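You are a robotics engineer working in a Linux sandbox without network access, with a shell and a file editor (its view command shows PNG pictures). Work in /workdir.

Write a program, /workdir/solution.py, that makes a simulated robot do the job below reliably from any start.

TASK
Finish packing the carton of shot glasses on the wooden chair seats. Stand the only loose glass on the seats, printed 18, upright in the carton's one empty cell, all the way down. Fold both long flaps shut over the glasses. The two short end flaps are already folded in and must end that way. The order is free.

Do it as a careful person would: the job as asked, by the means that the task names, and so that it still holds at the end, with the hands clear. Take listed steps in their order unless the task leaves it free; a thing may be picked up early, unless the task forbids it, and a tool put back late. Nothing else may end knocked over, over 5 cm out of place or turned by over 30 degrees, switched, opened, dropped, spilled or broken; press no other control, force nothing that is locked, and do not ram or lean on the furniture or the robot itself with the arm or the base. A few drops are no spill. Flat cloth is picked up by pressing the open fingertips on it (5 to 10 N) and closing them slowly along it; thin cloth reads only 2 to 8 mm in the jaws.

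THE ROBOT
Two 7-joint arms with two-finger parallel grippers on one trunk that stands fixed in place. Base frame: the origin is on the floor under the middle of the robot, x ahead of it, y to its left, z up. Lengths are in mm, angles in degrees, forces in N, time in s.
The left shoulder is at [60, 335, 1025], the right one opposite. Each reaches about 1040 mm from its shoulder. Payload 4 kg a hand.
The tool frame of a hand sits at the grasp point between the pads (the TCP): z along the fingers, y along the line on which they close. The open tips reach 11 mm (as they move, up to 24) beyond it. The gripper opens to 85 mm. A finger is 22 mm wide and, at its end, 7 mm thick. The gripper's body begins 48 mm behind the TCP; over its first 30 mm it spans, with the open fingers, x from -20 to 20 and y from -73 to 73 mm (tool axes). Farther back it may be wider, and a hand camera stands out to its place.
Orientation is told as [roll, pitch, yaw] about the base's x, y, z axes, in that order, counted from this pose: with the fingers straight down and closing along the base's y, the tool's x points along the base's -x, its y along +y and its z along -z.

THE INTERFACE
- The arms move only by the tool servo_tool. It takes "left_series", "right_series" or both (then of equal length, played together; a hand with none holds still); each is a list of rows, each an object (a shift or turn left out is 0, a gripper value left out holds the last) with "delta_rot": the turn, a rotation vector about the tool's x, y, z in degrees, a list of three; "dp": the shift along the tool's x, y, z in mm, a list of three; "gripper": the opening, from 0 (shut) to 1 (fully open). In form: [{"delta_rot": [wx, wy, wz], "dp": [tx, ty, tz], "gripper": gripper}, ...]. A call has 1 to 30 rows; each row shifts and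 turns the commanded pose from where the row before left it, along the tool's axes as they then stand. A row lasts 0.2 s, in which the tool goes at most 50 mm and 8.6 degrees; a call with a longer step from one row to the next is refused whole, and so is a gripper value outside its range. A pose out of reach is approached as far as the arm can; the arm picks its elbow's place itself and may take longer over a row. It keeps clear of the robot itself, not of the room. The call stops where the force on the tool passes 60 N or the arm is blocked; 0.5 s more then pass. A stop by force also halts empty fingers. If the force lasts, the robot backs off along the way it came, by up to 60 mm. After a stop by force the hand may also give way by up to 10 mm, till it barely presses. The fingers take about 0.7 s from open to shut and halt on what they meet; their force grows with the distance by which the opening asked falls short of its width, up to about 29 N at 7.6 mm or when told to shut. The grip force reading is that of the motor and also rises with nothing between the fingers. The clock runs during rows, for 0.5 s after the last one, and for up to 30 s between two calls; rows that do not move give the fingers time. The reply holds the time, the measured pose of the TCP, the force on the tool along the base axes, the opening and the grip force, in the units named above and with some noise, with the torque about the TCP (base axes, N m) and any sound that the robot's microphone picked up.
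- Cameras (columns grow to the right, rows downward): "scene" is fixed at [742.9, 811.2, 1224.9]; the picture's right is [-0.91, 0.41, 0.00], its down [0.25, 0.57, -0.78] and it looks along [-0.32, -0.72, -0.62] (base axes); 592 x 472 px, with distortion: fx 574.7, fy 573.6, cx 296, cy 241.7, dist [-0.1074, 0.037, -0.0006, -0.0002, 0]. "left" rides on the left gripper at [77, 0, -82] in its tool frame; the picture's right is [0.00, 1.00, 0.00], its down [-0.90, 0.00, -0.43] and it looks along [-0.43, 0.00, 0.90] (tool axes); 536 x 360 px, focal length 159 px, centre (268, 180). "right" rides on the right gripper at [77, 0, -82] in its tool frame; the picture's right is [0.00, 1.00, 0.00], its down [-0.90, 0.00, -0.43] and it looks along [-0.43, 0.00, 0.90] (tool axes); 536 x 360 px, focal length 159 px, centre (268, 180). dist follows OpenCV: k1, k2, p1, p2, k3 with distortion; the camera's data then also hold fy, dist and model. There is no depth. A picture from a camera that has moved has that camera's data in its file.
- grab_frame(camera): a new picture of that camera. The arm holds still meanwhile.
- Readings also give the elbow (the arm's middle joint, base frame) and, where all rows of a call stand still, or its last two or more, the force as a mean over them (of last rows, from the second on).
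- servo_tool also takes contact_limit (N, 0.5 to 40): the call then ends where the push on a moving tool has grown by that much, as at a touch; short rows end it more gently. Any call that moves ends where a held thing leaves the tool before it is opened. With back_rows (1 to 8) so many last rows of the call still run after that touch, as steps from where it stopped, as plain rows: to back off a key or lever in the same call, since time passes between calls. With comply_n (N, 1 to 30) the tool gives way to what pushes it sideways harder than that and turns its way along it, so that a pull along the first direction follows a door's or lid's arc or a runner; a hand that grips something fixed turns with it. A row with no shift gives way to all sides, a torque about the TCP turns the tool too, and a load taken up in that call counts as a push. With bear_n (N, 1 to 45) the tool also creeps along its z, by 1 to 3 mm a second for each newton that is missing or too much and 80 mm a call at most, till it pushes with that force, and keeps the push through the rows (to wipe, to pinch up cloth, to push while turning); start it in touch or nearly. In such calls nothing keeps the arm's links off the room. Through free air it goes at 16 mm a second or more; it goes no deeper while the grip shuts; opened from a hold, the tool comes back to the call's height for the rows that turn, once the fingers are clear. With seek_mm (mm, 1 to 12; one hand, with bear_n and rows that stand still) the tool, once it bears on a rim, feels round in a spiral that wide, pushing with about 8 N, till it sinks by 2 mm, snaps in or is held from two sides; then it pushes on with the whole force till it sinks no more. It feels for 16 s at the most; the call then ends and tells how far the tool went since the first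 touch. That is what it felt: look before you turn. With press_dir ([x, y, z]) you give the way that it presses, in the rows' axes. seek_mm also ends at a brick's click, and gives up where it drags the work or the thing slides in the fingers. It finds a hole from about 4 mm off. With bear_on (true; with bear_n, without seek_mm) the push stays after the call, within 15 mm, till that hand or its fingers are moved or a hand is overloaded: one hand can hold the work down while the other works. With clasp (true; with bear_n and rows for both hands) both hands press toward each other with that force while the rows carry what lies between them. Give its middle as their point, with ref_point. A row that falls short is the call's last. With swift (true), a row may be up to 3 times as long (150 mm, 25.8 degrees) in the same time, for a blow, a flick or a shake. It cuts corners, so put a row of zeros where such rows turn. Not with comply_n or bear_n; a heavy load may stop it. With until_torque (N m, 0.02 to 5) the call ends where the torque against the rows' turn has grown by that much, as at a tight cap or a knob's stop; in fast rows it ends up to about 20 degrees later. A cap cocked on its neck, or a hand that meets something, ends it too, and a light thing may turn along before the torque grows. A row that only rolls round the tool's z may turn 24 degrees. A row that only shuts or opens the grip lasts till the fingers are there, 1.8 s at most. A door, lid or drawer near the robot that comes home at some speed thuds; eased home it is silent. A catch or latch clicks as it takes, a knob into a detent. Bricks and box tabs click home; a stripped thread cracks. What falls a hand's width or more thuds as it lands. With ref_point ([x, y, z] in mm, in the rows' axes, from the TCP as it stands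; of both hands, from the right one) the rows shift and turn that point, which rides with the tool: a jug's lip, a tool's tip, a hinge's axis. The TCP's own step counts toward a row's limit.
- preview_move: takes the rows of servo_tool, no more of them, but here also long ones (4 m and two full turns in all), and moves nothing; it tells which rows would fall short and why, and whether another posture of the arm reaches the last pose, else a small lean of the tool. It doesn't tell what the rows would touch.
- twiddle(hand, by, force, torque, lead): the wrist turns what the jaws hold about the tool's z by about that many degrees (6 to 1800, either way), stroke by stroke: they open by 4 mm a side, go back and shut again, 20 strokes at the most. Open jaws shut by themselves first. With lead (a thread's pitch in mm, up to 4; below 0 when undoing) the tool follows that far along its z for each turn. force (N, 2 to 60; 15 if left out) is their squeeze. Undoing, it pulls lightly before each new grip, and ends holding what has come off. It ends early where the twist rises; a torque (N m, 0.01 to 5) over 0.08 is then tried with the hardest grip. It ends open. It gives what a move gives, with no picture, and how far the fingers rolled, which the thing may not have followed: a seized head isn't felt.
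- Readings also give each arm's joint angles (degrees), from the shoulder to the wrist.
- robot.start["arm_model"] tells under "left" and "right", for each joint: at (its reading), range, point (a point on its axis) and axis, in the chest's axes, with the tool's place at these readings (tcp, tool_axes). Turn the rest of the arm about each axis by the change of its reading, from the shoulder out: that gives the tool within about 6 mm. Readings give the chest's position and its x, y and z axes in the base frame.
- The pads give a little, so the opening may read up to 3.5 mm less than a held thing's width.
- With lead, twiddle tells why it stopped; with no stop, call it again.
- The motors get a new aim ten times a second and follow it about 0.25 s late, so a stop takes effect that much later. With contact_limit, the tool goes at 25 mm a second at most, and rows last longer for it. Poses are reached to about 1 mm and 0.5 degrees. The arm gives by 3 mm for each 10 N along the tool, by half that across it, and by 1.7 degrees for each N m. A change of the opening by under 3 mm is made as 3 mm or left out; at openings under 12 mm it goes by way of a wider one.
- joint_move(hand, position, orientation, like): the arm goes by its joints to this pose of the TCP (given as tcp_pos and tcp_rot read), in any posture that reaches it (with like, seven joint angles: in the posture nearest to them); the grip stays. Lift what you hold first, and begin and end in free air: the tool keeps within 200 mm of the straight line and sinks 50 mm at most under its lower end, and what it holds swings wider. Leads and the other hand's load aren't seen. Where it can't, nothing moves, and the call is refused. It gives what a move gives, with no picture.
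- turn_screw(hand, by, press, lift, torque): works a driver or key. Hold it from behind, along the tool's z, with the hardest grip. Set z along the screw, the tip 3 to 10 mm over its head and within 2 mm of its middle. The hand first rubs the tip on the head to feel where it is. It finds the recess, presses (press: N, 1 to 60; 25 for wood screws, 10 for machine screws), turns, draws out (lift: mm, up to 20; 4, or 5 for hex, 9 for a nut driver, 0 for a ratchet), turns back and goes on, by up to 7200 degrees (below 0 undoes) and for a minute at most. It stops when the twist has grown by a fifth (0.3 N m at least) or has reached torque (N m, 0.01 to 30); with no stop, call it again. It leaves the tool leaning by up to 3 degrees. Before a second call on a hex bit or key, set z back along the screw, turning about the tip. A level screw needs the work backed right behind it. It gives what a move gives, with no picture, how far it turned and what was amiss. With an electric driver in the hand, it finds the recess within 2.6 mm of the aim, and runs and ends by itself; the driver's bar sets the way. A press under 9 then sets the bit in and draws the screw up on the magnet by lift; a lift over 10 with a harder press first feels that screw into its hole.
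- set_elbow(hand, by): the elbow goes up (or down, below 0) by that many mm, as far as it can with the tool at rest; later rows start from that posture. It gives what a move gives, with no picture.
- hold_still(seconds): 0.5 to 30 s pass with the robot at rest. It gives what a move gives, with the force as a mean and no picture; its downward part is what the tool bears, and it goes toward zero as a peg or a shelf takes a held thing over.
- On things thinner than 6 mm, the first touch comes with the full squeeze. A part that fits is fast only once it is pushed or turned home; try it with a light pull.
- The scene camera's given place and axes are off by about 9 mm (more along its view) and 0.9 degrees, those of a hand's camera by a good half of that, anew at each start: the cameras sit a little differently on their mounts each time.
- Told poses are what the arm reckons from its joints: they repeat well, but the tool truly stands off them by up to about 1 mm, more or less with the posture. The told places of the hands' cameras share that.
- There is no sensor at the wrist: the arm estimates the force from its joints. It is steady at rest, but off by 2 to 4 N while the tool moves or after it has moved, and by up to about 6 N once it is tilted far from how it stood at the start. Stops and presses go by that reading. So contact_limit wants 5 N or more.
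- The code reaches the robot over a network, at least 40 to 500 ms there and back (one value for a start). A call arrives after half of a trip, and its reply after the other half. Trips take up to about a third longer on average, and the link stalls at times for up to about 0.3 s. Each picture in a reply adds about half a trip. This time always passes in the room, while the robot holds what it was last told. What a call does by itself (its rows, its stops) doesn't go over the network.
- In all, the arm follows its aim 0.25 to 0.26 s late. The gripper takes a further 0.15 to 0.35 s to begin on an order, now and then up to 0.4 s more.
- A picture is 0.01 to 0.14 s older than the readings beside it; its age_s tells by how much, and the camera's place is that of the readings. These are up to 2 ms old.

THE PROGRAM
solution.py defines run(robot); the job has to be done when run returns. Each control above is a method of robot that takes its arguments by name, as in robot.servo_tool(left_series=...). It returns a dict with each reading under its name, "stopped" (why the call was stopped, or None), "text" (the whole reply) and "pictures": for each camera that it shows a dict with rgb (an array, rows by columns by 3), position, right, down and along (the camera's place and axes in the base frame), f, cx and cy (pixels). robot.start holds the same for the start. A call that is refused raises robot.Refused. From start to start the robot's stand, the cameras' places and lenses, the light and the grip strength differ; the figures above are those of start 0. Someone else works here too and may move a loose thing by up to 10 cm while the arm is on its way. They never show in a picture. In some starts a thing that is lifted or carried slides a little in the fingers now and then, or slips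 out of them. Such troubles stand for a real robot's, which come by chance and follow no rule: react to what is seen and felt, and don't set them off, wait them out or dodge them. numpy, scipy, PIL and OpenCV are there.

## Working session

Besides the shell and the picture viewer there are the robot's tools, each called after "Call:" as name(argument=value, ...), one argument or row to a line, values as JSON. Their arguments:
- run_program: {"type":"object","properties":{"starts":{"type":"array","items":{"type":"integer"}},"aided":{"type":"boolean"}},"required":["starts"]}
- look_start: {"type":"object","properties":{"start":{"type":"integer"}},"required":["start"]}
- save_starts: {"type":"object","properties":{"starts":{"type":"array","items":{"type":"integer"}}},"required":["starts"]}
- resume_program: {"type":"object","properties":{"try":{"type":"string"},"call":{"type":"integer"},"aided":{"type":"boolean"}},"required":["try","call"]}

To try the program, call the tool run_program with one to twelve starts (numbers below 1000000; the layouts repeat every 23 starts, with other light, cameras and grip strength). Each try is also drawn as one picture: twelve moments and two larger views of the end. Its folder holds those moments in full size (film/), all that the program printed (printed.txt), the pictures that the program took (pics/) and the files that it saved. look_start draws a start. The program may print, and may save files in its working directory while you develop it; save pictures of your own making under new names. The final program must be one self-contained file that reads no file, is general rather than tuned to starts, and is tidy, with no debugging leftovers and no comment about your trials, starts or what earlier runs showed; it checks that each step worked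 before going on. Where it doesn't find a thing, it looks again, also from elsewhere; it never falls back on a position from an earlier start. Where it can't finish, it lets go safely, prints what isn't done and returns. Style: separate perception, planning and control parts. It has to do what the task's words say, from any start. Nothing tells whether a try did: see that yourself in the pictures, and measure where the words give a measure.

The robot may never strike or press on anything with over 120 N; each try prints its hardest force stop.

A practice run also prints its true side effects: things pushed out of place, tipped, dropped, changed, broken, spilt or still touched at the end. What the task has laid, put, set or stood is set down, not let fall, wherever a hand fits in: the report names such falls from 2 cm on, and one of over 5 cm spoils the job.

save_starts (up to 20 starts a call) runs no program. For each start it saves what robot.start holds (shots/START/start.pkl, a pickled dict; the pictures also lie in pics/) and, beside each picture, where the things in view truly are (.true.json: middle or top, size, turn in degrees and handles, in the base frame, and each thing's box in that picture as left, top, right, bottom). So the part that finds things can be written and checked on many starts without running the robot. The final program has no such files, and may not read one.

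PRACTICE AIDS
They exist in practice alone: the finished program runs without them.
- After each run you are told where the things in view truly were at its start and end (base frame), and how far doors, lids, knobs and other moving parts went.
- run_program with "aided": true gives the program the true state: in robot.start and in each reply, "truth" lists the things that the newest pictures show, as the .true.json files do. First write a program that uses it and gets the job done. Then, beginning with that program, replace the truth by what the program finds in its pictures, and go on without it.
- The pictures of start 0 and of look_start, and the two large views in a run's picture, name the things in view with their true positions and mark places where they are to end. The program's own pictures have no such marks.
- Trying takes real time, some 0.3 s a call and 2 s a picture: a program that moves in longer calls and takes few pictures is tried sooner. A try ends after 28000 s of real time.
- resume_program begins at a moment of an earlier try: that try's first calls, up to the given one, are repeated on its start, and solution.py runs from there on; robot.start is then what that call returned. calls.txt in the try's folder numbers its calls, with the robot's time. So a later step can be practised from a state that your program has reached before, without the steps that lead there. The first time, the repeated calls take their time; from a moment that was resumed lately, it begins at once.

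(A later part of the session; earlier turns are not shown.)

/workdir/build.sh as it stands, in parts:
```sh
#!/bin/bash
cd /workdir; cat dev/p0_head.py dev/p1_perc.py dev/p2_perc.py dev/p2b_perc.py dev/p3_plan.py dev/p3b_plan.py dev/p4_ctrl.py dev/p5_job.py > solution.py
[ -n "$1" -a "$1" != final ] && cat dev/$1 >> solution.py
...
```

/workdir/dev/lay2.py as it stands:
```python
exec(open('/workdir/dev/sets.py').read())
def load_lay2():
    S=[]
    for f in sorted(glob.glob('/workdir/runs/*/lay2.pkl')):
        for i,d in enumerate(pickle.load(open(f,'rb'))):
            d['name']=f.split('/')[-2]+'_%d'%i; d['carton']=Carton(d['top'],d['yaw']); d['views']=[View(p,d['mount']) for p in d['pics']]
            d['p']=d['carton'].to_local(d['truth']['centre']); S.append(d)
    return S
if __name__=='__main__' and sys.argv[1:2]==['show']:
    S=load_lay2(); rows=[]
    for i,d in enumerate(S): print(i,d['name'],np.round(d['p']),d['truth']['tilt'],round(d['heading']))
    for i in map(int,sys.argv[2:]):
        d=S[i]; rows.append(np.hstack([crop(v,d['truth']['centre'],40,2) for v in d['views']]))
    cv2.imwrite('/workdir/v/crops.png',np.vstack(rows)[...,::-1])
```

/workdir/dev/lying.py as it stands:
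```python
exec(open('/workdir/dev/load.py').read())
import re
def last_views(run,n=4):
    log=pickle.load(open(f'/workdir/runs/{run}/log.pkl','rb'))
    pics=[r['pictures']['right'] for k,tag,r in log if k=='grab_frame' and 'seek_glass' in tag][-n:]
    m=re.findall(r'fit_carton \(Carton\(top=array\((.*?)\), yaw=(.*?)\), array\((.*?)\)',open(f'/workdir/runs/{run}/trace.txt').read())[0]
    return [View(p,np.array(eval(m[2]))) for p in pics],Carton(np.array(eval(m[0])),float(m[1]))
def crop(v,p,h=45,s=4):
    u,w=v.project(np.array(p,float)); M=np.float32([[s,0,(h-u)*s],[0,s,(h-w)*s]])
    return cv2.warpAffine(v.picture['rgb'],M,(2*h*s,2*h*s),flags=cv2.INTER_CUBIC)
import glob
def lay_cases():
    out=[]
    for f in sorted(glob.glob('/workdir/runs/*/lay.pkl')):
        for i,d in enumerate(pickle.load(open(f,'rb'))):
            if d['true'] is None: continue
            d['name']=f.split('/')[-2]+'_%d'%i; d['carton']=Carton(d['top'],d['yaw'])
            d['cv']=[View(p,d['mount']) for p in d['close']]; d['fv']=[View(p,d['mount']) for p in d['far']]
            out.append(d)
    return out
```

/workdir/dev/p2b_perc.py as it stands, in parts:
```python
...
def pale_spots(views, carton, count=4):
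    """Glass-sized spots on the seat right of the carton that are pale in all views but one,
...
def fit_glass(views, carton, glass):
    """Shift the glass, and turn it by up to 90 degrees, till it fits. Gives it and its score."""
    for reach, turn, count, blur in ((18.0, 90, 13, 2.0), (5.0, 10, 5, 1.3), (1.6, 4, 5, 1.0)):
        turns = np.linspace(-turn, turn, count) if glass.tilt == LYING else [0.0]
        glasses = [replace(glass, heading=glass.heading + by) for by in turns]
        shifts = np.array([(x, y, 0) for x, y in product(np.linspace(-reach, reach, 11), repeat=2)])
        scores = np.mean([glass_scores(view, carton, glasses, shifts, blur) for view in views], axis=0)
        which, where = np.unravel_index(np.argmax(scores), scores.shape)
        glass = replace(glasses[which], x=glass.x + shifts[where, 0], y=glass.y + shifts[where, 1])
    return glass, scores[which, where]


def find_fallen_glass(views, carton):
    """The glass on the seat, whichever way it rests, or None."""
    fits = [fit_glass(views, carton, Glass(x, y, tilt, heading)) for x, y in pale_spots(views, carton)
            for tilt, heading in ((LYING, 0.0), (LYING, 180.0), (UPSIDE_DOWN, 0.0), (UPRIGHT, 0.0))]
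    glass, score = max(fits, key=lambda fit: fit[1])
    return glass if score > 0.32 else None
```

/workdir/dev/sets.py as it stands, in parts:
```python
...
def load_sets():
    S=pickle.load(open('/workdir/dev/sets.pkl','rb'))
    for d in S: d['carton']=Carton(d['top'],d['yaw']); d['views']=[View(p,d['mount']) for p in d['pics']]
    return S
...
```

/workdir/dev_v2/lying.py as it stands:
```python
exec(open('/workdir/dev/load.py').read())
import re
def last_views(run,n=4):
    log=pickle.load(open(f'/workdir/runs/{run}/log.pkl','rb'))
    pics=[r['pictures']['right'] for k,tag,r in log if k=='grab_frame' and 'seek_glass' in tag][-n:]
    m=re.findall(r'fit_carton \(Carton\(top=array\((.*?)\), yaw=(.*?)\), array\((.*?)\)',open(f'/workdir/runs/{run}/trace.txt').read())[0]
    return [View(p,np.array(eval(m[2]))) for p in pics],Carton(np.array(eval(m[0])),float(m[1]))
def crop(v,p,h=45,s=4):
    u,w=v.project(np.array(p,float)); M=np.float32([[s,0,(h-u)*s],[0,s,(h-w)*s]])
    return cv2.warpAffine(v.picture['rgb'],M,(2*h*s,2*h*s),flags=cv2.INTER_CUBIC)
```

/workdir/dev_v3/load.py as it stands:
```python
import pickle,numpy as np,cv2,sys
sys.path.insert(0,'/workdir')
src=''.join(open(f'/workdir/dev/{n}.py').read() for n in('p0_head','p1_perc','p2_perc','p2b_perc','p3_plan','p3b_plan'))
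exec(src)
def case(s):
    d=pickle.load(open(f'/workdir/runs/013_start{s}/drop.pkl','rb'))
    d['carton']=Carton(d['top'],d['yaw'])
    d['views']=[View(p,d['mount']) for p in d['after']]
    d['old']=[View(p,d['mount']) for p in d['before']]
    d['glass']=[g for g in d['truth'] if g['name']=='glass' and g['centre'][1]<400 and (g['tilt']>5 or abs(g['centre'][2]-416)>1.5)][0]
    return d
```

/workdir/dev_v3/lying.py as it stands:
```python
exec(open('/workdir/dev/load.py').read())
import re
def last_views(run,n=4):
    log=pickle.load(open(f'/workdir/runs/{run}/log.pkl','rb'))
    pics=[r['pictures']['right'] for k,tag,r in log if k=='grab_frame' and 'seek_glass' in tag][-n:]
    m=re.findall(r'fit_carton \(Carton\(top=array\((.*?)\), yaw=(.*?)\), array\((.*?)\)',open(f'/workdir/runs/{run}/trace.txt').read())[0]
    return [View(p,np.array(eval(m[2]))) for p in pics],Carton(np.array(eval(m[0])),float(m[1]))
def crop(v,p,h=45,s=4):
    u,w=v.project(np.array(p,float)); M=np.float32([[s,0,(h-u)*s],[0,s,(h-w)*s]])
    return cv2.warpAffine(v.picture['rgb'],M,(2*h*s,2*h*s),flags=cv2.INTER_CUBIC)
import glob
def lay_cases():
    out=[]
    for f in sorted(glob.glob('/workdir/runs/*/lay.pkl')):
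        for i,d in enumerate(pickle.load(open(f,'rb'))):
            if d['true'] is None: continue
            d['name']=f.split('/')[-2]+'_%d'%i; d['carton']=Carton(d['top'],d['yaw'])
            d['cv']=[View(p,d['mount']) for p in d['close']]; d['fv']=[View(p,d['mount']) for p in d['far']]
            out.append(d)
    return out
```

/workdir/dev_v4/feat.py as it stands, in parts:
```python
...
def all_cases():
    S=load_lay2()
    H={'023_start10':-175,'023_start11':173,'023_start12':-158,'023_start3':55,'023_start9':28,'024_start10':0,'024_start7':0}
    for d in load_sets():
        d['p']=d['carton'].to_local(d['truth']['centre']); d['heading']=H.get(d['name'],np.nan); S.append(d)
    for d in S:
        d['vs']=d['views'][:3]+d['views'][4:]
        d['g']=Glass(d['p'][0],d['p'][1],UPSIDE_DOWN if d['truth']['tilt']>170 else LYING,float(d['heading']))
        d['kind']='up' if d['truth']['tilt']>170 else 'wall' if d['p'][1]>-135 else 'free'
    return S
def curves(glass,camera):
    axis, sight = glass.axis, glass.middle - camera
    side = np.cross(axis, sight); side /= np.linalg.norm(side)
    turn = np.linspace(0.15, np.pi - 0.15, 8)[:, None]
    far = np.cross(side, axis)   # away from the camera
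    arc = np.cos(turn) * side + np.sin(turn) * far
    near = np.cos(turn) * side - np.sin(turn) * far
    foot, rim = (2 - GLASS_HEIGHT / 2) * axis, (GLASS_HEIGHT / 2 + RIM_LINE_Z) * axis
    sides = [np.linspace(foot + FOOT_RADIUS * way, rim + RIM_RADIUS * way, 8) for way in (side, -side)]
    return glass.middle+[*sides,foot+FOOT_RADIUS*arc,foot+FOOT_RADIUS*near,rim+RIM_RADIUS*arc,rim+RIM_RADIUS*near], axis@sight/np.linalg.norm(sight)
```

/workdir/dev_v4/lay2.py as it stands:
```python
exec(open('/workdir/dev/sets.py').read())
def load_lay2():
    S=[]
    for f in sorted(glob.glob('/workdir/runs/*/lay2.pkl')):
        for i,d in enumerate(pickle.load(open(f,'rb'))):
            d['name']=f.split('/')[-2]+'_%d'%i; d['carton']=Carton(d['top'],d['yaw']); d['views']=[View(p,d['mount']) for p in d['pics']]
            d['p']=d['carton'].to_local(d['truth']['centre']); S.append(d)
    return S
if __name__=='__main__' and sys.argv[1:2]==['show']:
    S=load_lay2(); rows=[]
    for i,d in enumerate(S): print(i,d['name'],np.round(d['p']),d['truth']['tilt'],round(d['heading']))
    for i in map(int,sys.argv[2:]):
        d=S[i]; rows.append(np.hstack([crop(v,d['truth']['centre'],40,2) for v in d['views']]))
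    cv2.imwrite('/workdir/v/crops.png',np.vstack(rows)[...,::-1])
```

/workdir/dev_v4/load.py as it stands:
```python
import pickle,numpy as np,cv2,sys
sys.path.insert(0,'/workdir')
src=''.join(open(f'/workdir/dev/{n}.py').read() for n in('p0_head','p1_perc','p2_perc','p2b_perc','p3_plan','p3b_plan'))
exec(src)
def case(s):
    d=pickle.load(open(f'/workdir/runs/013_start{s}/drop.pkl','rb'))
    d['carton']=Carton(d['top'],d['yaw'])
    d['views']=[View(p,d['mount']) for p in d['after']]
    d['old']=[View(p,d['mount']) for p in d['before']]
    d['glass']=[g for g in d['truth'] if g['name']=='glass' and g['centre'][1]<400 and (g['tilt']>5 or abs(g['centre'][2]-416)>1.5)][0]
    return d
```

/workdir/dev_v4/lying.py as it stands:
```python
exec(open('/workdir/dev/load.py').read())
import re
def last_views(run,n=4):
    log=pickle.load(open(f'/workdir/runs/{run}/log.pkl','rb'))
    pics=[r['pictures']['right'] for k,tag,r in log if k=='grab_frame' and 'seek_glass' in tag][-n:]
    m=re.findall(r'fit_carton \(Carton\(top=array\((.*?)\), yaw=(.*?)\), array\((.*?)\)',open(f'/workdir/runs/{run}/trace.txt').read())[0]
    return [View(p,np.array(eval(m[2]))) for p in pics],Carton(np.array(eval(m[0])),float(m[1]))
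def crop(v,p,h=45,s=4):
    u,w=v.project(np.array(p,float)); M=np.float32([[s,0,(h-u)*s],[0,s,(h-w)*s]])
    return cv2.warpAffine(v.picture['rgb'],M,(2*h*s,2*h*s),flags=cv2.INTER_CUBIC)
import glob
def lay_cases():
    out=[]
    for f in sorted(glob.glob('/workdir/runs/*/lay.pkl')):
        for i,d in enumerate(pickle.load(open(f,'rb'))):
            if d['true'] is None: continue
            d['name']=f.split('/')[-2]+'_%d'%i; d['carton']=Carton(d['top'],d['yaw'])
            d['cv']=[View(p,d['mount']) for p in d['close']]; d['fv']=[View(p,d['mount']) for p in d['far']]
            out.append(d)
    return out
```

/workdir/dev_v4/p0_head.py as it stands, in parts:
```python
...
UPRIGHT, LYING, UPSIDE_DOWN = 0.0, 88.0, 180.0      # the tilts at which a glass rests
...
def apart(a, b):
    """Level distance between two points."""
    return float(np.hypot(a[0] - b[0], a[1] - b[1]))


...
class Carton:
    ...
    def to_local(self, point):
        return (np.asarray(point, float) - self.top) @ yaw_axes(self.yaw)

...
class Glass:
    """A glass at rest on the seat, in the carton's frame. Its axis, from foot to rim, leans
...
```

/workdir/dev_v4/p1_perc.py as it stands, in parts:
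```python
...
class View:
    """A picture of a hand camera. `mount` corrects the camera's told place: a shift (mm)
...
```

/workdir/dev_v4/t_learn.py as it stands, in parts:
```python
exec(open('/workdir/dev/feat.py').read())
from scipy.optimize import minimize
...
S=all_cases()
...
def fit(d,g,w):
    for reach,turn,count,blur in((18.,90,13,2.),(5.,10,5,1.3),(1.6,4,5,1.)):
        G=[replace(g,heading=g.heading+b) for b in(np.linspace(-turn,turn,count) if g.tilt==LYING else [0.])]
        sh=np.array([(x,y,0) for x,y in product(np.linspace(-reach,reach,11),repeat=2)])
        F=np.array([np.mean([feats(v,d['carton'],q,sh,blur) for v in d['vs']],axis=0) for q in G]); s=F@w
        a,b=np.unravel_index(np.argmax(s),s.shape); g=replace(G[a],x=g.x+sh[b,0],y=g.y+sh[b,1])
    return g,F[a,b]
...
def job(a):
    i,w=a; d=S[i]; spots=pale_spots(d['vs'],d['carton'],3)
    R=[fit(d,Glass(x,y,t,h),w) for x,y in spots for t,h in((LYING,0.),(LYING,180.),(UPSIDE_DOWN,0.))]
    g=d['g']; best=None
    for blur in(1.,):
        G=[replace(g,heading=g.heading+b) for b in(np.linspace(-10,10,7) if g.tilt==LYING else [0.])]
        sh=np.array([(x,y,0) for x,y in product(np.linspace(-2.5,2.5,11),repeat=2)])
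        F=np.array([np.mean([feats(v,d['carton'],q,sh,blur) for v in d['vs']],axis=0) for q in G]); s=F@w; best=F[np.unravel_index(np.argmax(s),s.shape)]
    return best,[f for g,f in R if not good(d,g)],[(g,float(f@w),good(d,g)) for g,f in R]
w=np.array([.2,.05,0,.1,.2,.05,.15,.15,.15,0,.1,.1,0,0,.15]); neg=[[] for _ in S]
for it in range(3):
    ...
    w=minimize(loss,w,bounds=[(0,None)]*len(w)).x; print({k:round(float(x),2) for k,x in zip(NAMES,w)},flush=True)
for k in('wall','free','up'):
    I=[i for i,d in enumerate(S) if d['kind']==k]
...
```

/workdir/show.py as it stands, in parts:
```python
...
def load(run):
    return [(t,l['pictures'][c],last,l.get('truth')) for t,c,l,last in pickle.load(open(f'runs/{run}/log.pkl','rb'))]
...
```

View /workdir/v/crops.png

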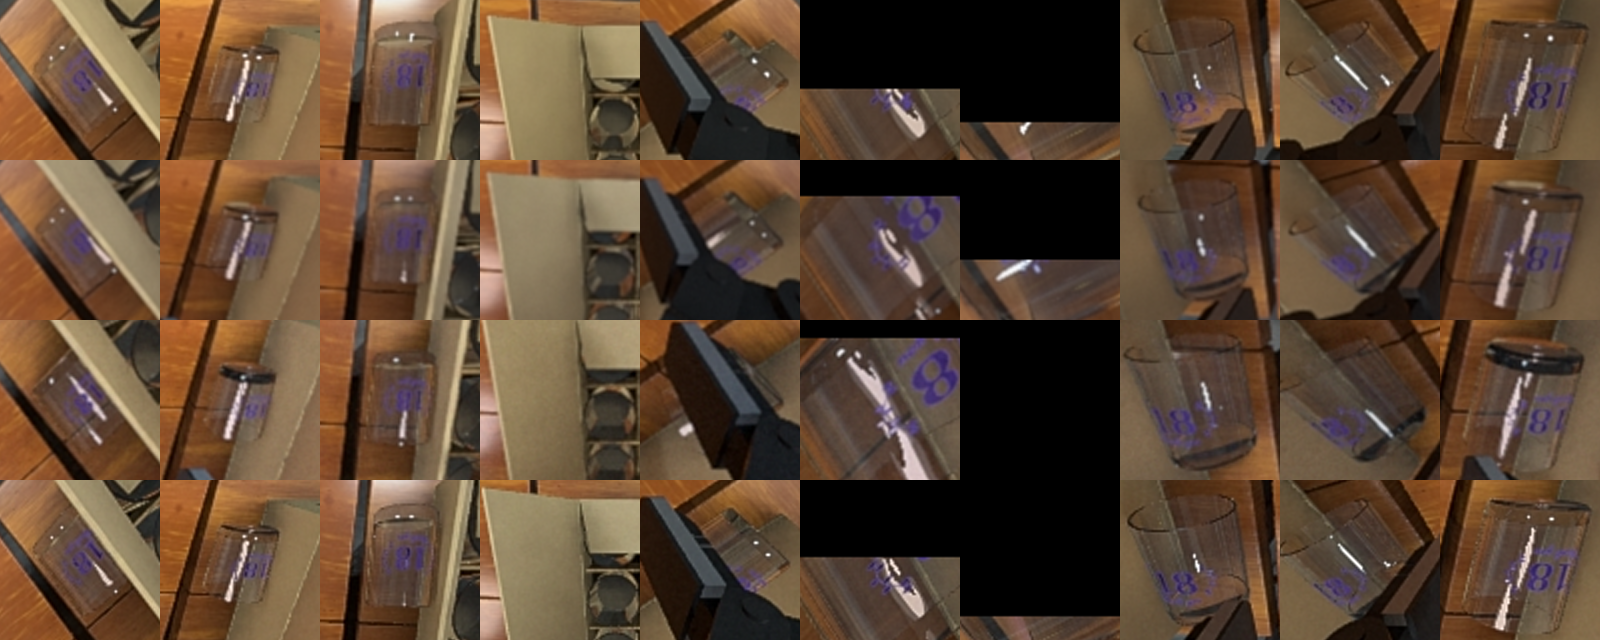

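```bash
cd /workdir && grep -h laid runs/03[24]_start*/printed.txt; for r in runs/03[24]_start*; do echo $r; grep "find_fallen" $r/trace.txt | cut -c1-160; done; grep -n "def lay_cases" -A14 dev/lying.py
```

```text
laid wall Glass(x=-49.706825223648764, y=-110, tilt=88.0, heading=np.float64(0.0))
laid wall Glass(x=-45.0, y=np.float64(-284.76834323650894), tilt=88.0, heading=180.0)
laid wall Glass(x=-45.0, y=np.float64(-284.76834323650894), tilt=88.0, heading=180.0)
laid upside Glass(x=-45.0, y=np.float64(-282.33679495453003), tilt=88.0, heading=180.0)
laid wall Glass(x=-61.893916508418705, y=-110, tilt=88.0, heading=np.float64(0.0))
laid wall Glass(x=-57.80152526258926, y=-110, tilt=88.0, heading=np.float64(0.0))
laid upside Glass(x=-61.03706583459761, y=-220.70280488105942, tilt=180.0, heading=0.0)
laid wall Glass(x=-67.25598862731577, y=-110, tilt=88.0, heading=np.float64(0.0))
laid upside Glass(x=-45.156653514622064, y=-240.54599392733758, tilt=180.0, heading=0.0)
laid wall Glass(x=-36.96593378649863, y=-110, tilt=88.0, heading=np.float64(0.0))
runs/032_start10
   = find_fallen_glass Glass(x=np.float64(-49.32000000000005), y=np.float64(-110.59999999999998), tilt=88.0, heading=np.float64(-3.0))
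   = find_fallen_glass Glass(x=np.float64(-45.99999999999997), y=np.float64(-282.59999999999997), tilt=88.0, heading=np.float64(183.0))
runs/032_start17
runs/032_start20
runs/032_start21
runs/032_start22
runs/032_start7
   = find_fallen_glass Glass(x=np.float64(-61.04000000000008), y=np.float64(-111.80000000000005), tilt=88.0, heading=np.float64(1.0))
   = find_fallen_glass Glass(x=np.float64(-47.400000000000034), y=np.float64(-283.92), tilt=88.0, heading=np.float64(180.0))
runs/034_start17
   = find_fallen_glass Glass(x=np.float64(-57.64000000000007), y=np.float64(-109.2), tilt=88.0, heading=np.float64(-3.0))
   = find_fallen_glass Glass(x=np.float64(-44.96000000000005), y=np.float64(-285.32), tilt=88.0, heading=np.float64(180.0))
runs/034_start20
   = find_fallen_glass Glass(x=np.float64(-61.36000000000004), y=np.float64(-223.40000000000003), tilt=180.0, heading=0.0)
   = find_fallen_glass Glass(x=np.float64(-43.48000000000001), y=np.float64(-284.19999999999993), tilt=88.0, heading=np.float64(0.0))
   = find_fallen_glass Glass(x=np.float64(-47.32), y=np.float64(-283.28000000000003), tilt=88.0, heading=np.float64(135.0))
runs/034_start21
   = find_fallen_glass None
   = find_fallen_glass None
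runs/034_start3
   = find_fallen_glass Glass(x=np.float64(-46.71999999999997), y=np.float64(-243.4), tilt=180.0, heading=0.0)
   = find_fallen_glass Glass(x=np.float64(-46.03999999999997), y=np.float64(-286.6000000000001), tilt=88.0, heading=np.float64(4.0))
   = find_fallen_glass Glass(x=np.float64(-47.319999999999965), y=np.float64(-285.44), tilt=88.0, heading=np.float64(133.0))
runs/034_start6
   = find_fallen_glass Glass(x=np.float64(-37.359999999999985), y=np.float64(-110.92), tilt=88.0, heading=np.float64(-3.0))
   = find_fallen_glass Glass(x=np.float64(-45.92), y=np.float64(-284.0799999999999), tilt=88.0, heading=np.float64(180.0))
12:def lay_cases():
13-    out=[]
14-    for f in sorted(glob.glob('/workdir/runs/*/lay.pkl')):
15-        for i,d in enumerate(pickle.load(open(f,'rb'))):
16-            if d['true'] is None: continue
17-            d['name']=f.split('/')[-2]+'_%d'%i; d['carton']=Carton(d['top'],d['yaw'])
18-            d['cv']=[View(p,d['mount']) for p in d['close']]; d['fv']=[View(p,d['mount']) for p in d['far']]
19-            out.append(d)
20-    return out
```

```bash
cd /workdir && export OMP_NUM_THREADS=1 && python3 - <<'EOF'
import re
s=open('dev/feat.py').read()
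s=s.replace("""    for d in load_sets():
        d['p']=d['carton'].to_local(d['truth']['centre']); d['heading']=H.get(d['name'],np.nan); S.append(d)""",
"""    HH={10:0,11:180,12:0,13:180,14:0,15:180,16:0,17:0,18:135,19:0,20:0,21:0,22:0,23:135,24:0,25:180}
    for i,d in enumerate(load_sets()):
        d['p']=d['carton'].to_local(d['truth']['centre']); d['heading']=H.get(d['name'],HH.get(i)); S.append(d)""")
open('dev/feat.py','w').write(s)
s=open('dev/t_learn.py').read()
s=s.replace("((18.,90,13,2.),(5.,10,5,1.3),(1.6,4,5,1.))","((18.,45,7,2.),(5.,10,5,1.3),(1.6,4,5,1.))")
s=s.replace("((LYING,0.),(LYING,180.),(UPSIDE_DOWN,0.))","((LYING,0.),(LYING,90.),(LYING,180.),(LYING,-90.),(UPSIDE_DOWN,0.))").replace("d['carton'],3)","d['carton'],2)")
s=s.replace("w=np.array([.2,.05,0,.1,.2,.05,.15,.15,.15,0,.1,.1,0,0,.15])","w=np.array([.2,0,0,.15,.1,0,.15,.15,0.05,0,0,.2,0,0,.2])")
open('dev/t_learn.py','w').write(s)
EOF
time timeout 570 python3 dev/t_learn.py
```

```text
real	9m30.197s
user	0m0.771s
sys	0m2.026s
```

```bash
cd /workdir && export OMP_NUM_THREADS=1 && pkill -f t_learn; time python3 -u dev/t_learn.py > v/learn.txt 2>&1; cat v/learn.txt
```

```text
Still running in the background as job /tmp/bash_jobs.1000/342d963e6f6e (pid 7026).
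```

```bash
cd /workdir && cat v/learn.txt; ps aux | grep t_learn | head
```

```text
agent     7367  0.0  0.0   4320  2704 ?        S    11:20   0:00 grep t_learn
```

```bash
cd /workdir && pkill -f t_learn; sleep 1; free -m; export OMP_NUM_THREADS=1; mkdir -p dev/cases && cat > dev/mkcases.py <<'EOF'
exec(open('/workdir/dev/feat.py').read())
S=all_cases()
for d in lay_cases():
    d['vs']=d['fv'][:3]+d['cv']; d['p']=d['true']; d['g']=Glass(d['p'][0],d['p'][1],LYING,float(d.get('heading',np.nan))); d['kind']='old'; S.append(d)
for i,d in enumerate(S):
    g=d['g']
    pickle.dump(dict(name=d['name'],pics=[v.picture for v in d['vs']],mount=d['vs'][0].mount,top=d['carton'].top,yaw=d['carton'].yaw,g=(float(g.x),float(g.y),g.tilt,g.heading),kind=d['kind']),open(f'/workdir/dev/cases/{i:02d}.pkl','wb'))
    print(i,d['name'],d['kind'],np.round((g.x,g.y,g.tilt,g.heading)),len(d['vs']))
EOF
python3 dev/mkcases.py; head -12 dev/lying.py
```

```text
               total        used        free      shared  buff/cache   available
Mem:            3984         294        3771          13          84        3689
Swap:              0           0           0
0 025_start13_0 wall [ -66. -112.   88.    0.] 9
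1 025_start15_0 wall [ -48. -110.   88.    0.] 9
2 025_start18_0 wall [ -66. -108.   88.  180.] 9
3 026_start12_0 wall [ -52. -110.   88.  180.] 9
4 026_start12_1 free [ -44. -143.   88.  -28.] 9
5 026_start12_2 wall [ -74. -119.   88.   90.] 9
6 026_start19_0 wall [ -78. -111.   88.    0.] 9
7 026_start19_1 wall [ -55. -110.   88.   -8.] 9
8 026_start19_2 wall [ -54. -128.   88.   57.] 9
9 026_start19_3 up [ -53. -192.  180.    0.] 9
10 026_start19_4 up [ -41. -237.  180.    0.] 9
11 026_start4_0 wall [ -55. -114.   88.  180.] 9
12 026_start9_0 wall [ -55. -115.   88.  180.] 9
13 026_start9_1 wall [ -74. -122.   88.   81.] 9
14 026_start9_2 wall [ -48. -119.   88.  -10.] 9
15 026_start9_3 up [ -38. -205.  180.    0.] 9
16 026_start9_4 up [ -65. -261.  180.    0.] 9
17 029_start12_0 wall [ -35. -112.   88.  180.] 9
18 023_start10 free [  -2. -250.   88. -175.] 8
19 023_start11 free [ -20. -210.   88.  173.] 8
20 023_start12 free [   5. -213.   88. -158.] 8
21 023_start3 free [ -67. -279.   88.   55.] 8
22 023_start9 free [ -52. -264.   88.   28.] 8
23 024_start10 wall [ -49. -109.   88.    0.] 8
24 024_start10 wall [ -49. -109.   88.    0.] 8
25 024_start7 up [ -20. -239.  180.    0.] 8
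26 024_start7 up [ -41. -287.  180.    0.] 8
27 024_start7 up [ -41. -287.  180.    0.] 8
28 032_start10 wall [ -49. -111.   88.    0.] 9
29 032_start10 free [ -46. -283.   88.  180.] 9
30 032_start7 wall [ -61. -110.   88.    0.] 9
31 032_start7 free [ -47. -285.   88.  180.] 9
32 034_start17 wall [ -57. -109.   88.    0.] 9
33 034_start17 free [ -46. -285.   88.  180.] 9
34 034_start20 up [ -60. -224.  180.    0.] 9
35 034_start20 free [ -43. -286.   88.    0.] 9
36 034_start20 free [ -46. -285.   88.  135.] 9
37 034_start21 wall [ -66. -109.   88.    0.] 9
38 034_start21 wall [ -66. -109.   88.    0.] 9
39 034_start3 up [ -47. -247.  180.    0.] 9
40 034_start3 free [ -46. -288.   88.    0.] 9
41 034_start3 free [ -46. -287.   88.  135.] 9
42 034_start6 wall [ -36. -109.   88.    0.] 9
43 034_start6 free [ -46. -284.   88.  180.] 9
44 016_start0_0 old [ -30. -237.   88. -160.] 7
45 016_start0_1 old [   9. -219.   88.   44.] 7
46 016_start0_2 old [ -47. -261.   88.  171.] 7
47 017_start1_0 old [ -17. -282.   88.   77.] 7
48 017_start1_1 old [   8. -299.   88.  -88.] 7
49 017_start4_0 old [ -28. -276.   88.   82.] 7
50 017_start4_1 old [ -11. -249.   88.  128.] 7
51 017_start4_2 old [ -28. -251.   88.  132.] 7
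52 017_start4_3 old [ -45. -287.   88.  180.] 7
53 017_start5_0 old [ -71. -162.   88. -160.] 7
54 017_start7_0 old [  -2. -221.   88. -143.] 7
55 017_start7_1 old [  19. -226.   88.   25.] 7
56 017_start7_2 old [   2. -269.   88.  110.] 7
57 017_start7_3 old [ -45. -288.   88.  180.] 7
exec(open('/workdir/dev/load.py').read())
import re
def last_views(run,n=4):
    log=pickle.load(open(f'/workdir/runs/{run}/log.pkl','rb'))
    pics=[r['pictures']['right'] for k,tag,r in log if k=='grab_frame' and 'seek_glass' in tag][-n:]
    m=re.findall(r'fit_carton \(Carton\(top=array\((.*?)\), yaw=(.*?)\), array\((.*?)\)',open(f'/workdir/runs/{run}/trace.txt').read())[0]
    return [View(p,np.array(eval(m[2]))) for p in pics],Carton(np.array(eval(m[0])),float(m[1]))
def crop(v,p,h=45,s=4):
    u,w=v.project(np.array(p,float)); M=np.float32([[s,0,(h-u)*s],[0,s,(h-w)*s]])
    return cv2.warpAffine(v.picture['rgb'],M,(2*h*s,2*h*s),flags=cv2.INTER_CUBIC)
import glob
def lay_cases():
```

```bash
cd /workdir && export OMP_NUM_THREADS=1 && cat > dev/cases.py <<'EOF'
exec(open('/workdir/dev/load.py').read())
import glob
cv2.setNumThreads(1)
np.set_printoptions(precision=2,suppress=True,linewidth=220)
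N=len(glob.glob('/workdir/dev/cases/*.pkl'))
def case(i):
    d=pickle.load(open(f'/workdir/dev/cases/{i:02d}.pkl','rb'))
    d['carton']=Carton(d['top'],d['yaw']); d['vs']=[View(p,d['mount']) for p in d['pics']]; d['g']=Glass(*d['g']); return d
def good(d,g):
    t=d['g']; return apart((g.x,g.y),(t.x,t.y))<7 and g.tilt==t.tilt and (t.tilt>170 or abs((g.heading-t.heading+180)%360-180)<22)
EOF
python3 - <<'EOF'
s=open('/workdir/dev/t_learn.py').read()
f=open('/workdir/dev/feat.py').read()
s=s.replace("exec(open('/workdir/dev/feat.py').read())","exec(open('/workdir/dev/cases.py').read())\n"+f[f.index('def curves'):])
s=s.replace("S=all_cases()","S=[{'kind':pickle.load(open(f'/workdir/dev/cases/{i:02d}.pkl','rb'))['kind']} for i in range(N)]").replace("d=S[i]; spots","d=case(i); spots")
s=s.replace("for k in('wall','free','up'):","for k in('wall','free','up','old'):")
open('/workdir/dev/t_learn2.py','w').write(s)
EOF
cat dev/load.py; time python3 -u dev/t_learn2.py > v/learn.txt 2>&1; cat v/learn.txt
```

```text
import pickle,numpy as np,cv2,sys
sys.path.insert(0,'/workdir')
src=''.join(open(f'/workdir/dev/{n}.py').read() for n in('p0_head','p1_perc','p2_perc','p2b_perc','p3_plan','p3b_plan'))
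exec(src)
def case(s):
    d=pickle.load(open(f'/workdir/runs/013_start{s}/drop.pkl','rb'))
    d['carton']=Carton(d['top'],d['yaw'])
    d['views']=[View(p,d['mount']) for p in d['after']]
    d['old']=[View(p,d['mount']) for p in d['before']]
    d['glass']=[g for g in d['truth'] if g['name']=='glass' and g['centre'][1]<400 and (g['tilt']>5 or abs(g['centre'][2]-416)>1.5)][0]
    return d
found 54 of 58 margins [0.09 0.06 0.05 0.06 0.02 0.13 0.13 0.08 0.12 0.18 0.21 0.04 0.09 0.13 0.08 0.18 0.15 0.07 0.21 0.19 0.17 0.18 0.16 0.06 0.08 0.2  0.14 0.15 0.08 0.24 0.07 0.19 0.08 0.21 0.22 0.14 0.15 0.03 0.02 0.18 0.19 0.16 0.16
 0.22 0.14 0.12 0.25 0.16 0.16 0.15 0.16 0.17 0.16 0.01 0.08 0.12 0.2  0.23]
{'pale': 0.27, 'red': 0.0, 'blue': 0.12, 'sideline': 0.25, 'rim_front': 0.0, 'rim_back': 0.0, 'foot_front': 0.27, 'foot_back': 0.17, 'disc_edge': 0.0, 'disc_line': 0.09, 'darker': 0.12, 'endpale': 0.33, 'endred': 0.0, 'violet': 0.0, 'foot_sil': 0.21}
found 56 of 58 margins [0.2  0.13 0.11 0.13 0.08 0.21 0.25 0.14 0.25 0.18 0.26 0.14 0.15 0.24 0.2  0.26 0.16 0.24 0.33 0.31 0.36 0.42 0.34 0.16 0.15 0.26 0.1  0.1  0.19 0.41 0.11 0.37 0.17 0.36 0.35 0.25 0.36 0.06 0.07 0.24 0.3  0.36 0.27
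 0.42 0.29 0.23 0.52 0.23 0.28 0.2  0.34 0.35 0.33 0.16 0.16 0.25 0.41 0.39]
{'pale': 0.31, 'red': 0.02, 'blue': 0.12, 'sideline': 0.25, 'rim_front': 0.0, 'rim_back': 0.0, 'foot_front': 0.38, 'foot_back': 0.18, 'disc_edge': 0.01, 'disc_line': 0.07, 'darker': 0.1, 'endpale': 0.37, 'endred': 0.0, 'violet': 0.0, 'foot_sil': 0.27}
found 57 of 58 margins [0.27 0.17 0.11 0.16 0.08 0.23 0.3  0.16 0.25 0.2  0.31 0.18 0.18 0.26 0.23 0.28 0.19 0.26 0.43 0.36 0.43 0.49 0.39 0.17 0.2  0.31 0.13 0.13 0.23 0.48 0.15 0.43 0.21 0.41 0.38 0.3  0.37 0.09 0.1  0.29 0.33 0.45 0.31
 0.44 0.32 0.24 0.55 0.27 0.31 0.24 0.4  0.41 0.38 0.16 0.17 0.27 0.48 0.42]
{'pale': 0.35, 'red': 0.03, 'blue': 0.12, 'sideline': 0.21, 'rim_front': 0.01, 'rim_back': 0.0, 'foot_front': 0.43, 'foot_back': 0.21, 'disc_edge': 0.02, 'disc_line': 0.06, 'darker': 0.1, 'endpale': 0.4, 'endred': 0.0, 'violet': 0.0, 'foot_sil': 0.31}
wall pos [0.51 0.02 0.41 0.21 0.06 0.07 0.12 0.14 0.07 0.15 0.27 0.52 0.14 0.   0.58]
wall neg [ 0.39  0.1   0.22  0.19  0.1   0.06  0.01  0.01 -0.02  0.06  0.08  0.52  0.16  0.    0.41]
free pos [0.68 0.52 0.31 0.5  0.25 0.07 0.54 0.12 0.07 0.09 0.64 0.62 0.31 0.   0.65]
free neg [ 0.52  0.14  0.38  0.26  0.09  0.1   0.13  0.01 -0.02  0.11  0.06  0.53  0.19  0.    0.61]
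up pos [0.61 0.3  0.28 0.37 0.   0.19 0.   0.27 0.47 0.26 0.   0.68 0.37 0.   0.66]
up neg [0.38 0.06 0.26 0.18 0.04 0.1  0.08 0.07 0.06 0.11 0.33 0.37 0.2  0.   0.59]
old pos [0.69 0.46 0.36 0.45 0.28 0.06 0.44 0.11 0.05 0.09 0.65 0.77 0.28 0.   0.6 ]
old neg [ 0.59  0.15  0.43  0.26  0.06  0.1   0.15  0.04  0.04  0.12 -0.03  0.57  0.17  0.    0.63]
real	8m20.163s
user	16m10.543s
sys	0m7.403s
```

```bash
cd /workdir && export OMP_NUM_THREADS=1 && python3 - <<'EOF'
s=open('dev/p2b_perc.py').read()
s=s.replace('"""Shift the glass, and turn it by up to 90 degrees, till it fits. Gives it and its score."""','"""Shift the glass, and turn it by up to 45 degrees, till it fits. Gives it and its score."""')
s=s.replace("((18.0, 90, 13, 2.0), (5.0, 10, 5, 1.3), (1.6, 4, 5, 1.0))","((16.0, 30, 5, 2.0), (5.0, 12, 5, 1.3), (1.6, 4, 5, 1.0))")
s=s.replace("""    fits = [fit_glass(views, carton, Glass(x, y, tilt, heading)) for x, y in pale_spots(views, carton)
            for tilt, heading in ((LYING, 0.0), (LYING, 180.0), (UPSIDE_DOWN, 0.0), (UPRIGHT, 0.0))]
""","""    rests = [(UPRIGHT, 0), (UPSIDE_DOWN, 0)] + [(LYING, heading) for heading in (-120, -60, 0, 60, 120, 180)]
    fits = [fit_glass(views, carton, Glass(*spot, *rest))
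            for spot, rest in product(pale_spots(views, carton), rests)]
""")
s=s.replace("by up to 45 degrees","by up to 30 degrees")
open('dev/p2b_perc.py','w').write(s)
EOF
cat > dev/t_det2.py <<'EOF'
exec(open('/workdir/dev/cases.py').read())
from multiprocessing import Pool
import time
def one(i):
    d=case(i); c=d['carton']; vs=d['vs']; t=d['g']; p=(t.x,t.y); t0=time.process_time()
    spots=pale_spots(vs,c); out=f"{i:2d} {d['name']:14s} {d['kind']:4s} h{t.heading:4.0f} spots {str([round(apart(s,p)) for s in spots]):20s}"
    rests=[(UPRIGHT, 0), (UPSIDE_DOWN, 0)] + [(LYING, heading) for heading in (-120, -60, 0, 60, 120, 180)]
    fits=[fit_glass(vs,c,Glass(*s,*r)) for s,r in product(spots,rests)]
    fits.sort(key=lambda f:-f[1])
    fmt=lambda f:f"{f[1]:.2f} t{f[0].tilt:3.0f} h{(f[0].heading+180)%360-180:4.0f} e{apart((f[0].x,f[0].y),p):5.1f}"
    far=[f for f in fits if apart((f[0].x,f[0].y),p)>60]
    oth=[f for f in fits[1:] if apart((f[0].x,f[0].y),p)<60 and (f[0].tilt!=fits[0][0].tilt or abs((f[0].heading-fits[0][0].heading+180)%360-180)>25)]
    return out+(' OK  ' if good(d,fits[0][0]) else ' BAD ')+fmt(fits[0])+' | '+(fmt(oth[0]) if oth else '')+' | far '+(f'{far[0][1]:.2f}' if far else '')+f' {time.process_time()-t0:.0f}s'
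if __name__=='__main__':
    with Pool(2) as P:
        for l in P.imap(one,list(map(int,sys.argv[1:])) or range(N)): print(l,flush=True)
EOF
time timeout 575 python3 dev/t_det2.py
```

```text
 0 025_start13_0  wall h   0 spots [9, 246, 149, 275]   OK  0.47 t 88 h   0 e  1.7 | 0.34 t 88 h -28 e  7.4 | far 0.21 8s
 1 025_start15_0  wall h   0 spots [241, 4, 154, 270]   OK  0.45 t 88 h  -2 e  2.7 | 0.35 t 88 h -28 e 10.8 | far 0.24 12s
 2 025_start18_0  wall h 180 spots [11, 245, 148, 273]  OK  0.35 t 88 h 178 e  1.5 | 0.29 t 88 h 145 e  7.0 | far 0.22 11s
 3 026_start12_0  wall h 180 spots [240, 9, 154, 269]   OK  0.39 t 88 h-180 e  1.1 | 0.26 t 88 h  30 e 13.2 | far 0.22 12s
 4 026_start12_1  free h -28 spots [3, 204, 132, 29]    OK  0.43 t 88 h -34 e  1.8 | 0.39 t 88 h 156 e  2.4 | far 0.21 10s
 5 026_start12_2  wall h  90 spots [237, 19, 13, 147]   OK  0.52 t 88 h  92 e  2.9 | 0.31 t 88 h -84 e  0.9 | far 0.22 11s
 6 026_start19_0  wall h   0 spots [7, 262, 149, 234]   OK  0.41 t 88 h   0 e  0.1 | 0.25 t 88 h 146 e 11.9 | far 0.18 11s
 7 026_start19_1  wall h  -8 spots [6, 257, 151, 229]   OK  0.48 t 88 h  -8 e  0.6 | 0.40 t 88 h 167 e  2.3 | far 0.18 11s
 8 026_start19_2  wall h  57 spots [15, 15, 238, 134]   OK  0.56 t 88 h  56 e  1.7 | 0.38 t 88 h-114 e  2.8 | far 0.19 11s
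 9 026_start19_3  up   h   0 spots [11, 20, 179, 152]   OK  0.54 t180 h   0 e  1.4 | 0.36 t 88 h -94 e  8.8 | far 0.19 12s
10 026_start19_4  up   h   0 spots [6, 131, 103, 105]   OK  0.52 t180 h   0 e  1.3 | 0.38 t  0 h   0 e  2.8 | far 0.20 10s
11 026_start4_0   wall h 180 spots [233, 8, 154, 263]   OK  0.41 t 88 h-180 e  1.9 | 0.31 t 88 h 152 e 13.9 | far 0.20 12s
12 026_start9_0   wall h 180 spots [240, 9, 149, 269]   OK  0.45 t 88 h 178 e  0.8 | 0.28 t 88 h -24 e  5.8 | far 0.23 12s
13 026_start9_1   wall h  81 spots [238, 17, 18, 140]   OK  0.56 t 88 h  80 e  1.2 | 0.31 t 88 h -88 e  3.3 | far 0.23 11s
14 026_start9_2   wall h -10 spots [3, 234, 146, 264]   OK  0.51 t 88 h -11 e  0.9 | 0.41 t 88 h 171 e  2.6 | far 0.21 11s
15 026_start9_3   up   h   0 spots [6, 25, 148, 69]     OK  0.57 t180 h   0 e  1.2 | 0.37 t 88 h  32 e  4.7 | far 0.22 12s
16 026_start9_4   up   h   0 spots [5, 109, 135, 31]    OK  0.52 t180 h   0 e  1.4 | 0.40 t 88 h -75 e  3.0 | far 0.22 10s
17 029_start12_0  wall h 180 spots [235, 9, 158, 265]   OK  0.48 t 88 h 178 e  2.3 | 0.35 t 88 h   4 e  4.1 | far 0.22 12s
18 023_start10    free h-175 spots [6, 26, 92, 36]      OK  0.72 t 88 h-176 e  1.0 | 0.49 t 88 h   2 e  4.0 | far 0.23 10s
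19 023_start11    free h 173 spots [7, 23, 129, 35]     OK  0.70 t 88 h 174 e  1.0 | 0.47 t 88 h  -7 e  2.4 | far 0.20 11s
20 023_start12    free h-158 spots [8, 22, 38, 125]     OK  0.75 t 88 h-157 e  1.0 | 0.56 t 88 h  24 e  3.8 | far 0.25 11s
21 023_start3     free h  55 spots [7, 25, 90, 113]     OK  0.67 t 88 h  57 e  1.8 | 0.44 t 88 h-120 e  5.3 | far 0.26 11s
22 023_start9     free h  28 spots [10, 21, 94, 120]    OK  0.64 t 88 h  28 e  1.1 | 0.43 t 88 h-148 e  3.5 | far 0.25 10s
23 024_start10    wall h   0 spots [6, 237, 153, 267]   OK  0.46 t 88 h  -2 e  3.0 | 0.33 t 88 h 174 e  5.1 | far 0.23 10s
24 024_start10    wall h   0 spots [6, 235, 151, 265]   OK  0.44 t 88 h   0 e  2.7 | 0.34 t 88 h -36 e 12.6 | far 0.26 11s
25 024_start7     up   h   0 spots [1, 103, 30, 32]     OK  0.55 t180 h   0 e  1.9 | 0.36 t 88 h   2 e  6.3 | far 0.24 10s
26 024_start7     up   h   0 spots [7, 87, 32, 35]      OK  0.46 t180 h   0 e  2.1 | 0.36 t  0 h   0 e  4.4 | far 0.19 10s
27 024_start7     up   h   0 spots [9, 87, 30, 36]      OK  0.46 t180 h   0 e  1.9 | 0.36 t  0 h   0 e  5.9 | far 0.17 10s
28 032_start10    wall h   0 spots [3, 239, 151, 268]   OK  0.46 t 88 h  -4 e  0.2 | 0.34 t 88 h  30 e 12.4 | far 0.21 10s
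29 032_start10    free h 180 spots [5, 29, 88, 33]      OK  0.70 t 88 h-180 e  0.6 | 0.44 t 88 h  92 e 11.3 | far 0.19 11s
30 032_start7     wall h   0 spots [6, 244, 153, 274]   OK  0.36 t 88 h   2 e  1.0 | 0.35 t 88 h-180 e  5.5 | far 0.24 9s
31 032_start7     free h 180 spots [6, 28, 88, 35]      OK  0.66 t 88 h-180 e  1.4 | 0.46 t 88 h  88 e 12.8 | far 0.19 11s
32 034_start17    wall h   0 spots [3, 246, 155, 274]   OK  0.44 t 88 h  -2 e  1.7 | 0.34 t 88 h -28 e  9.3 | far 0.18 10s
33 034_start17    free h 180 spots [2, 29, 33, 88]      OK  0.64 t 88 h-180 e  0.9 | 0.43 t 88 h  10 e  2.9 | far 0.15 11s
34 034_start20    up   h   0 spots [2, 135, 163, 30]    OK  0.52 t180 h   0 e  1.3 | 0.30 t 88 h  60 e  2.7 | far 0.21 11s
35 034_start20    free h   0 spots [9, 25, 86, 37]      OK  0.62 t 88 h   0 e  1.1 | 0.43 t 88 h 174 e  4.0 | far 0.20 12s
36 034_start20    free h 135 spots [3, 28, 34, 91]      OK  0.63 t 88 h 135 e  1.7 | 0.49 t 88 h -38 e  4.2 | far 0.18 9s
37 034_start21    wall h   0 spots [5, 246, 153, 276]   BAD 0.27 t180 h   0 e 12.3 | 0.26 t 88 h 102 e 17.7 | far 0.23 9s
38 034_start21    wall h   0 spots [5, 244, 153, 274]   BAD 0.27 t 88 h -28 e  8.2 | 0.26 t 88 h 156 e 14.7 | far 0.24 9s
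39 034_start3     up   h   0 spots [4, 110, 138, 230]   OK  0.53 t180 h   0 e  2.7 | 0.38 t  0 h   0 e  2.5 | far 0.26 11s
40 034_start3     free h   0 spots [8, 24, 85, 38]      OK  0.61 t 88 h   4 e  0.8 | 0.40 t 88 h  80 e 11.6 | far 0.22 7s
41 034_start3     free h 135 spots [2, 32, 31, 91]      OK  0.63 t 88 h 133 e  1.0 | 0.48 t 88 h 104 e  5.6 | far 0.20 9s
42 034_start6     wall h   0 spots [242, 3, 164, 271]   OK  0.53 t 88 h  -2 e  2.3 | 0.33 t 88 h 172 e  7.3 | far 0.21 10s
43 034_start6     free h 180 spots [4, 27, 34, 90]      OK  0.69 t 88 h-180 e  0.6 | 0.45 t 88 h  -2 e  3.2 | far 0.16 9s
44 016_start0_0   old  h-160 spots [12, 19, 99, 41]     OK  0.66 t 88 h-161 e  1.8 | 0.51 t 88 h  14 e  5.0 | far 0.22 6s
45 016_start0_1   old  h  44 spots [12, 20, 118, 38]    OK  0.65 t 88 h  44 e  5.3 | 0.48 t 88 h-136 e  5.2 | far 0.21 7s
46 016_start0_2   old  h 171 spots [5, 26, 84, 35]      OK  0.77 t 88 h 171 e  1.7 | 0.51 t 88 h -10 e  3.7 | far 0.21 6s
47 017_start1_0   old  h  77 spots [2, 79, 32, 29]      OK  0.60 t 88 h  77 e  2.7 | 0.45 t 88 h -98 e  5.5 | far 0.24 7s
48 017_start1_1   old  h -88 spots [8, 24, 36, 56]      OK  0.64 t 88 h -88 e  1.2 | 0.44 t 88 h  76 e  9.3 | far 0.21 6s
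49 017_start4_0   old  h  82 spots [5, 222, 79, 27]     OK  0.59 t 88 h  80 e  1.0 | 0.44 t 88 h  38 e  5.9 | far 0.25 9s
50 017_start4_1   old  h 128 spots [7, 85, 194, 26]     OK  0.67 t 88 h 127 e  1.1 | 0.48 t 88 h -49 e  2.8 | far 0.24 6s
51 017_start4_2   old  h 132 spots [7, 84, 211, 26]     OK  0.65 t 88 h 127 e  0.4 | 0.47 t 88 h -44 e  4.1 | far 0.24 6s
52 017_start4_3   old  h 180 spots [6, 243, 26, 36]     OK  0.63 t 88 h 178 e  1.0 | 0.45 t 88 h  -6 e  5.0 | far 0.24 7s
53 017_start5_0   old  h-160 spots [13, 186, 214, 19]   OK  0.51 t 88 h-161 e  2.3 | 0.42 t 88 h  21 e  3.4 | far 0.27 7s
54 017_start7_0   old  h-143 spots [13, 18, 117, 147]   OK  0.62 t 88 h-142 e  1.1 | 0.53 t 88 h  34 e  4.0 | far 0.26 6s
55 017_start7_1   old  h  25 spots [7, 26, 112, 39]     OK  0.65 t 88 h  28 e  2.8 | 0.49 t 88 h-155 e  6.3 | far 0.25 6s
56 017_start7_2   old  h 110 spots [1, 29, 76, 31]      OK  0.73 t 88 h 111 e  2.2 | 0.54 t 88 h -76 e  5.5 | far 0.20 8s
57 017_start7_3   old  h 180 spots [9, 22, 82, 40]      OK  0.69 t 88 h 178 e  1.7 | 0.46 t 88 h  -6 e  4.8 | far 0.23 7s
real	4m44.210s
user	9m17.464s
sys	0m1.226s
```

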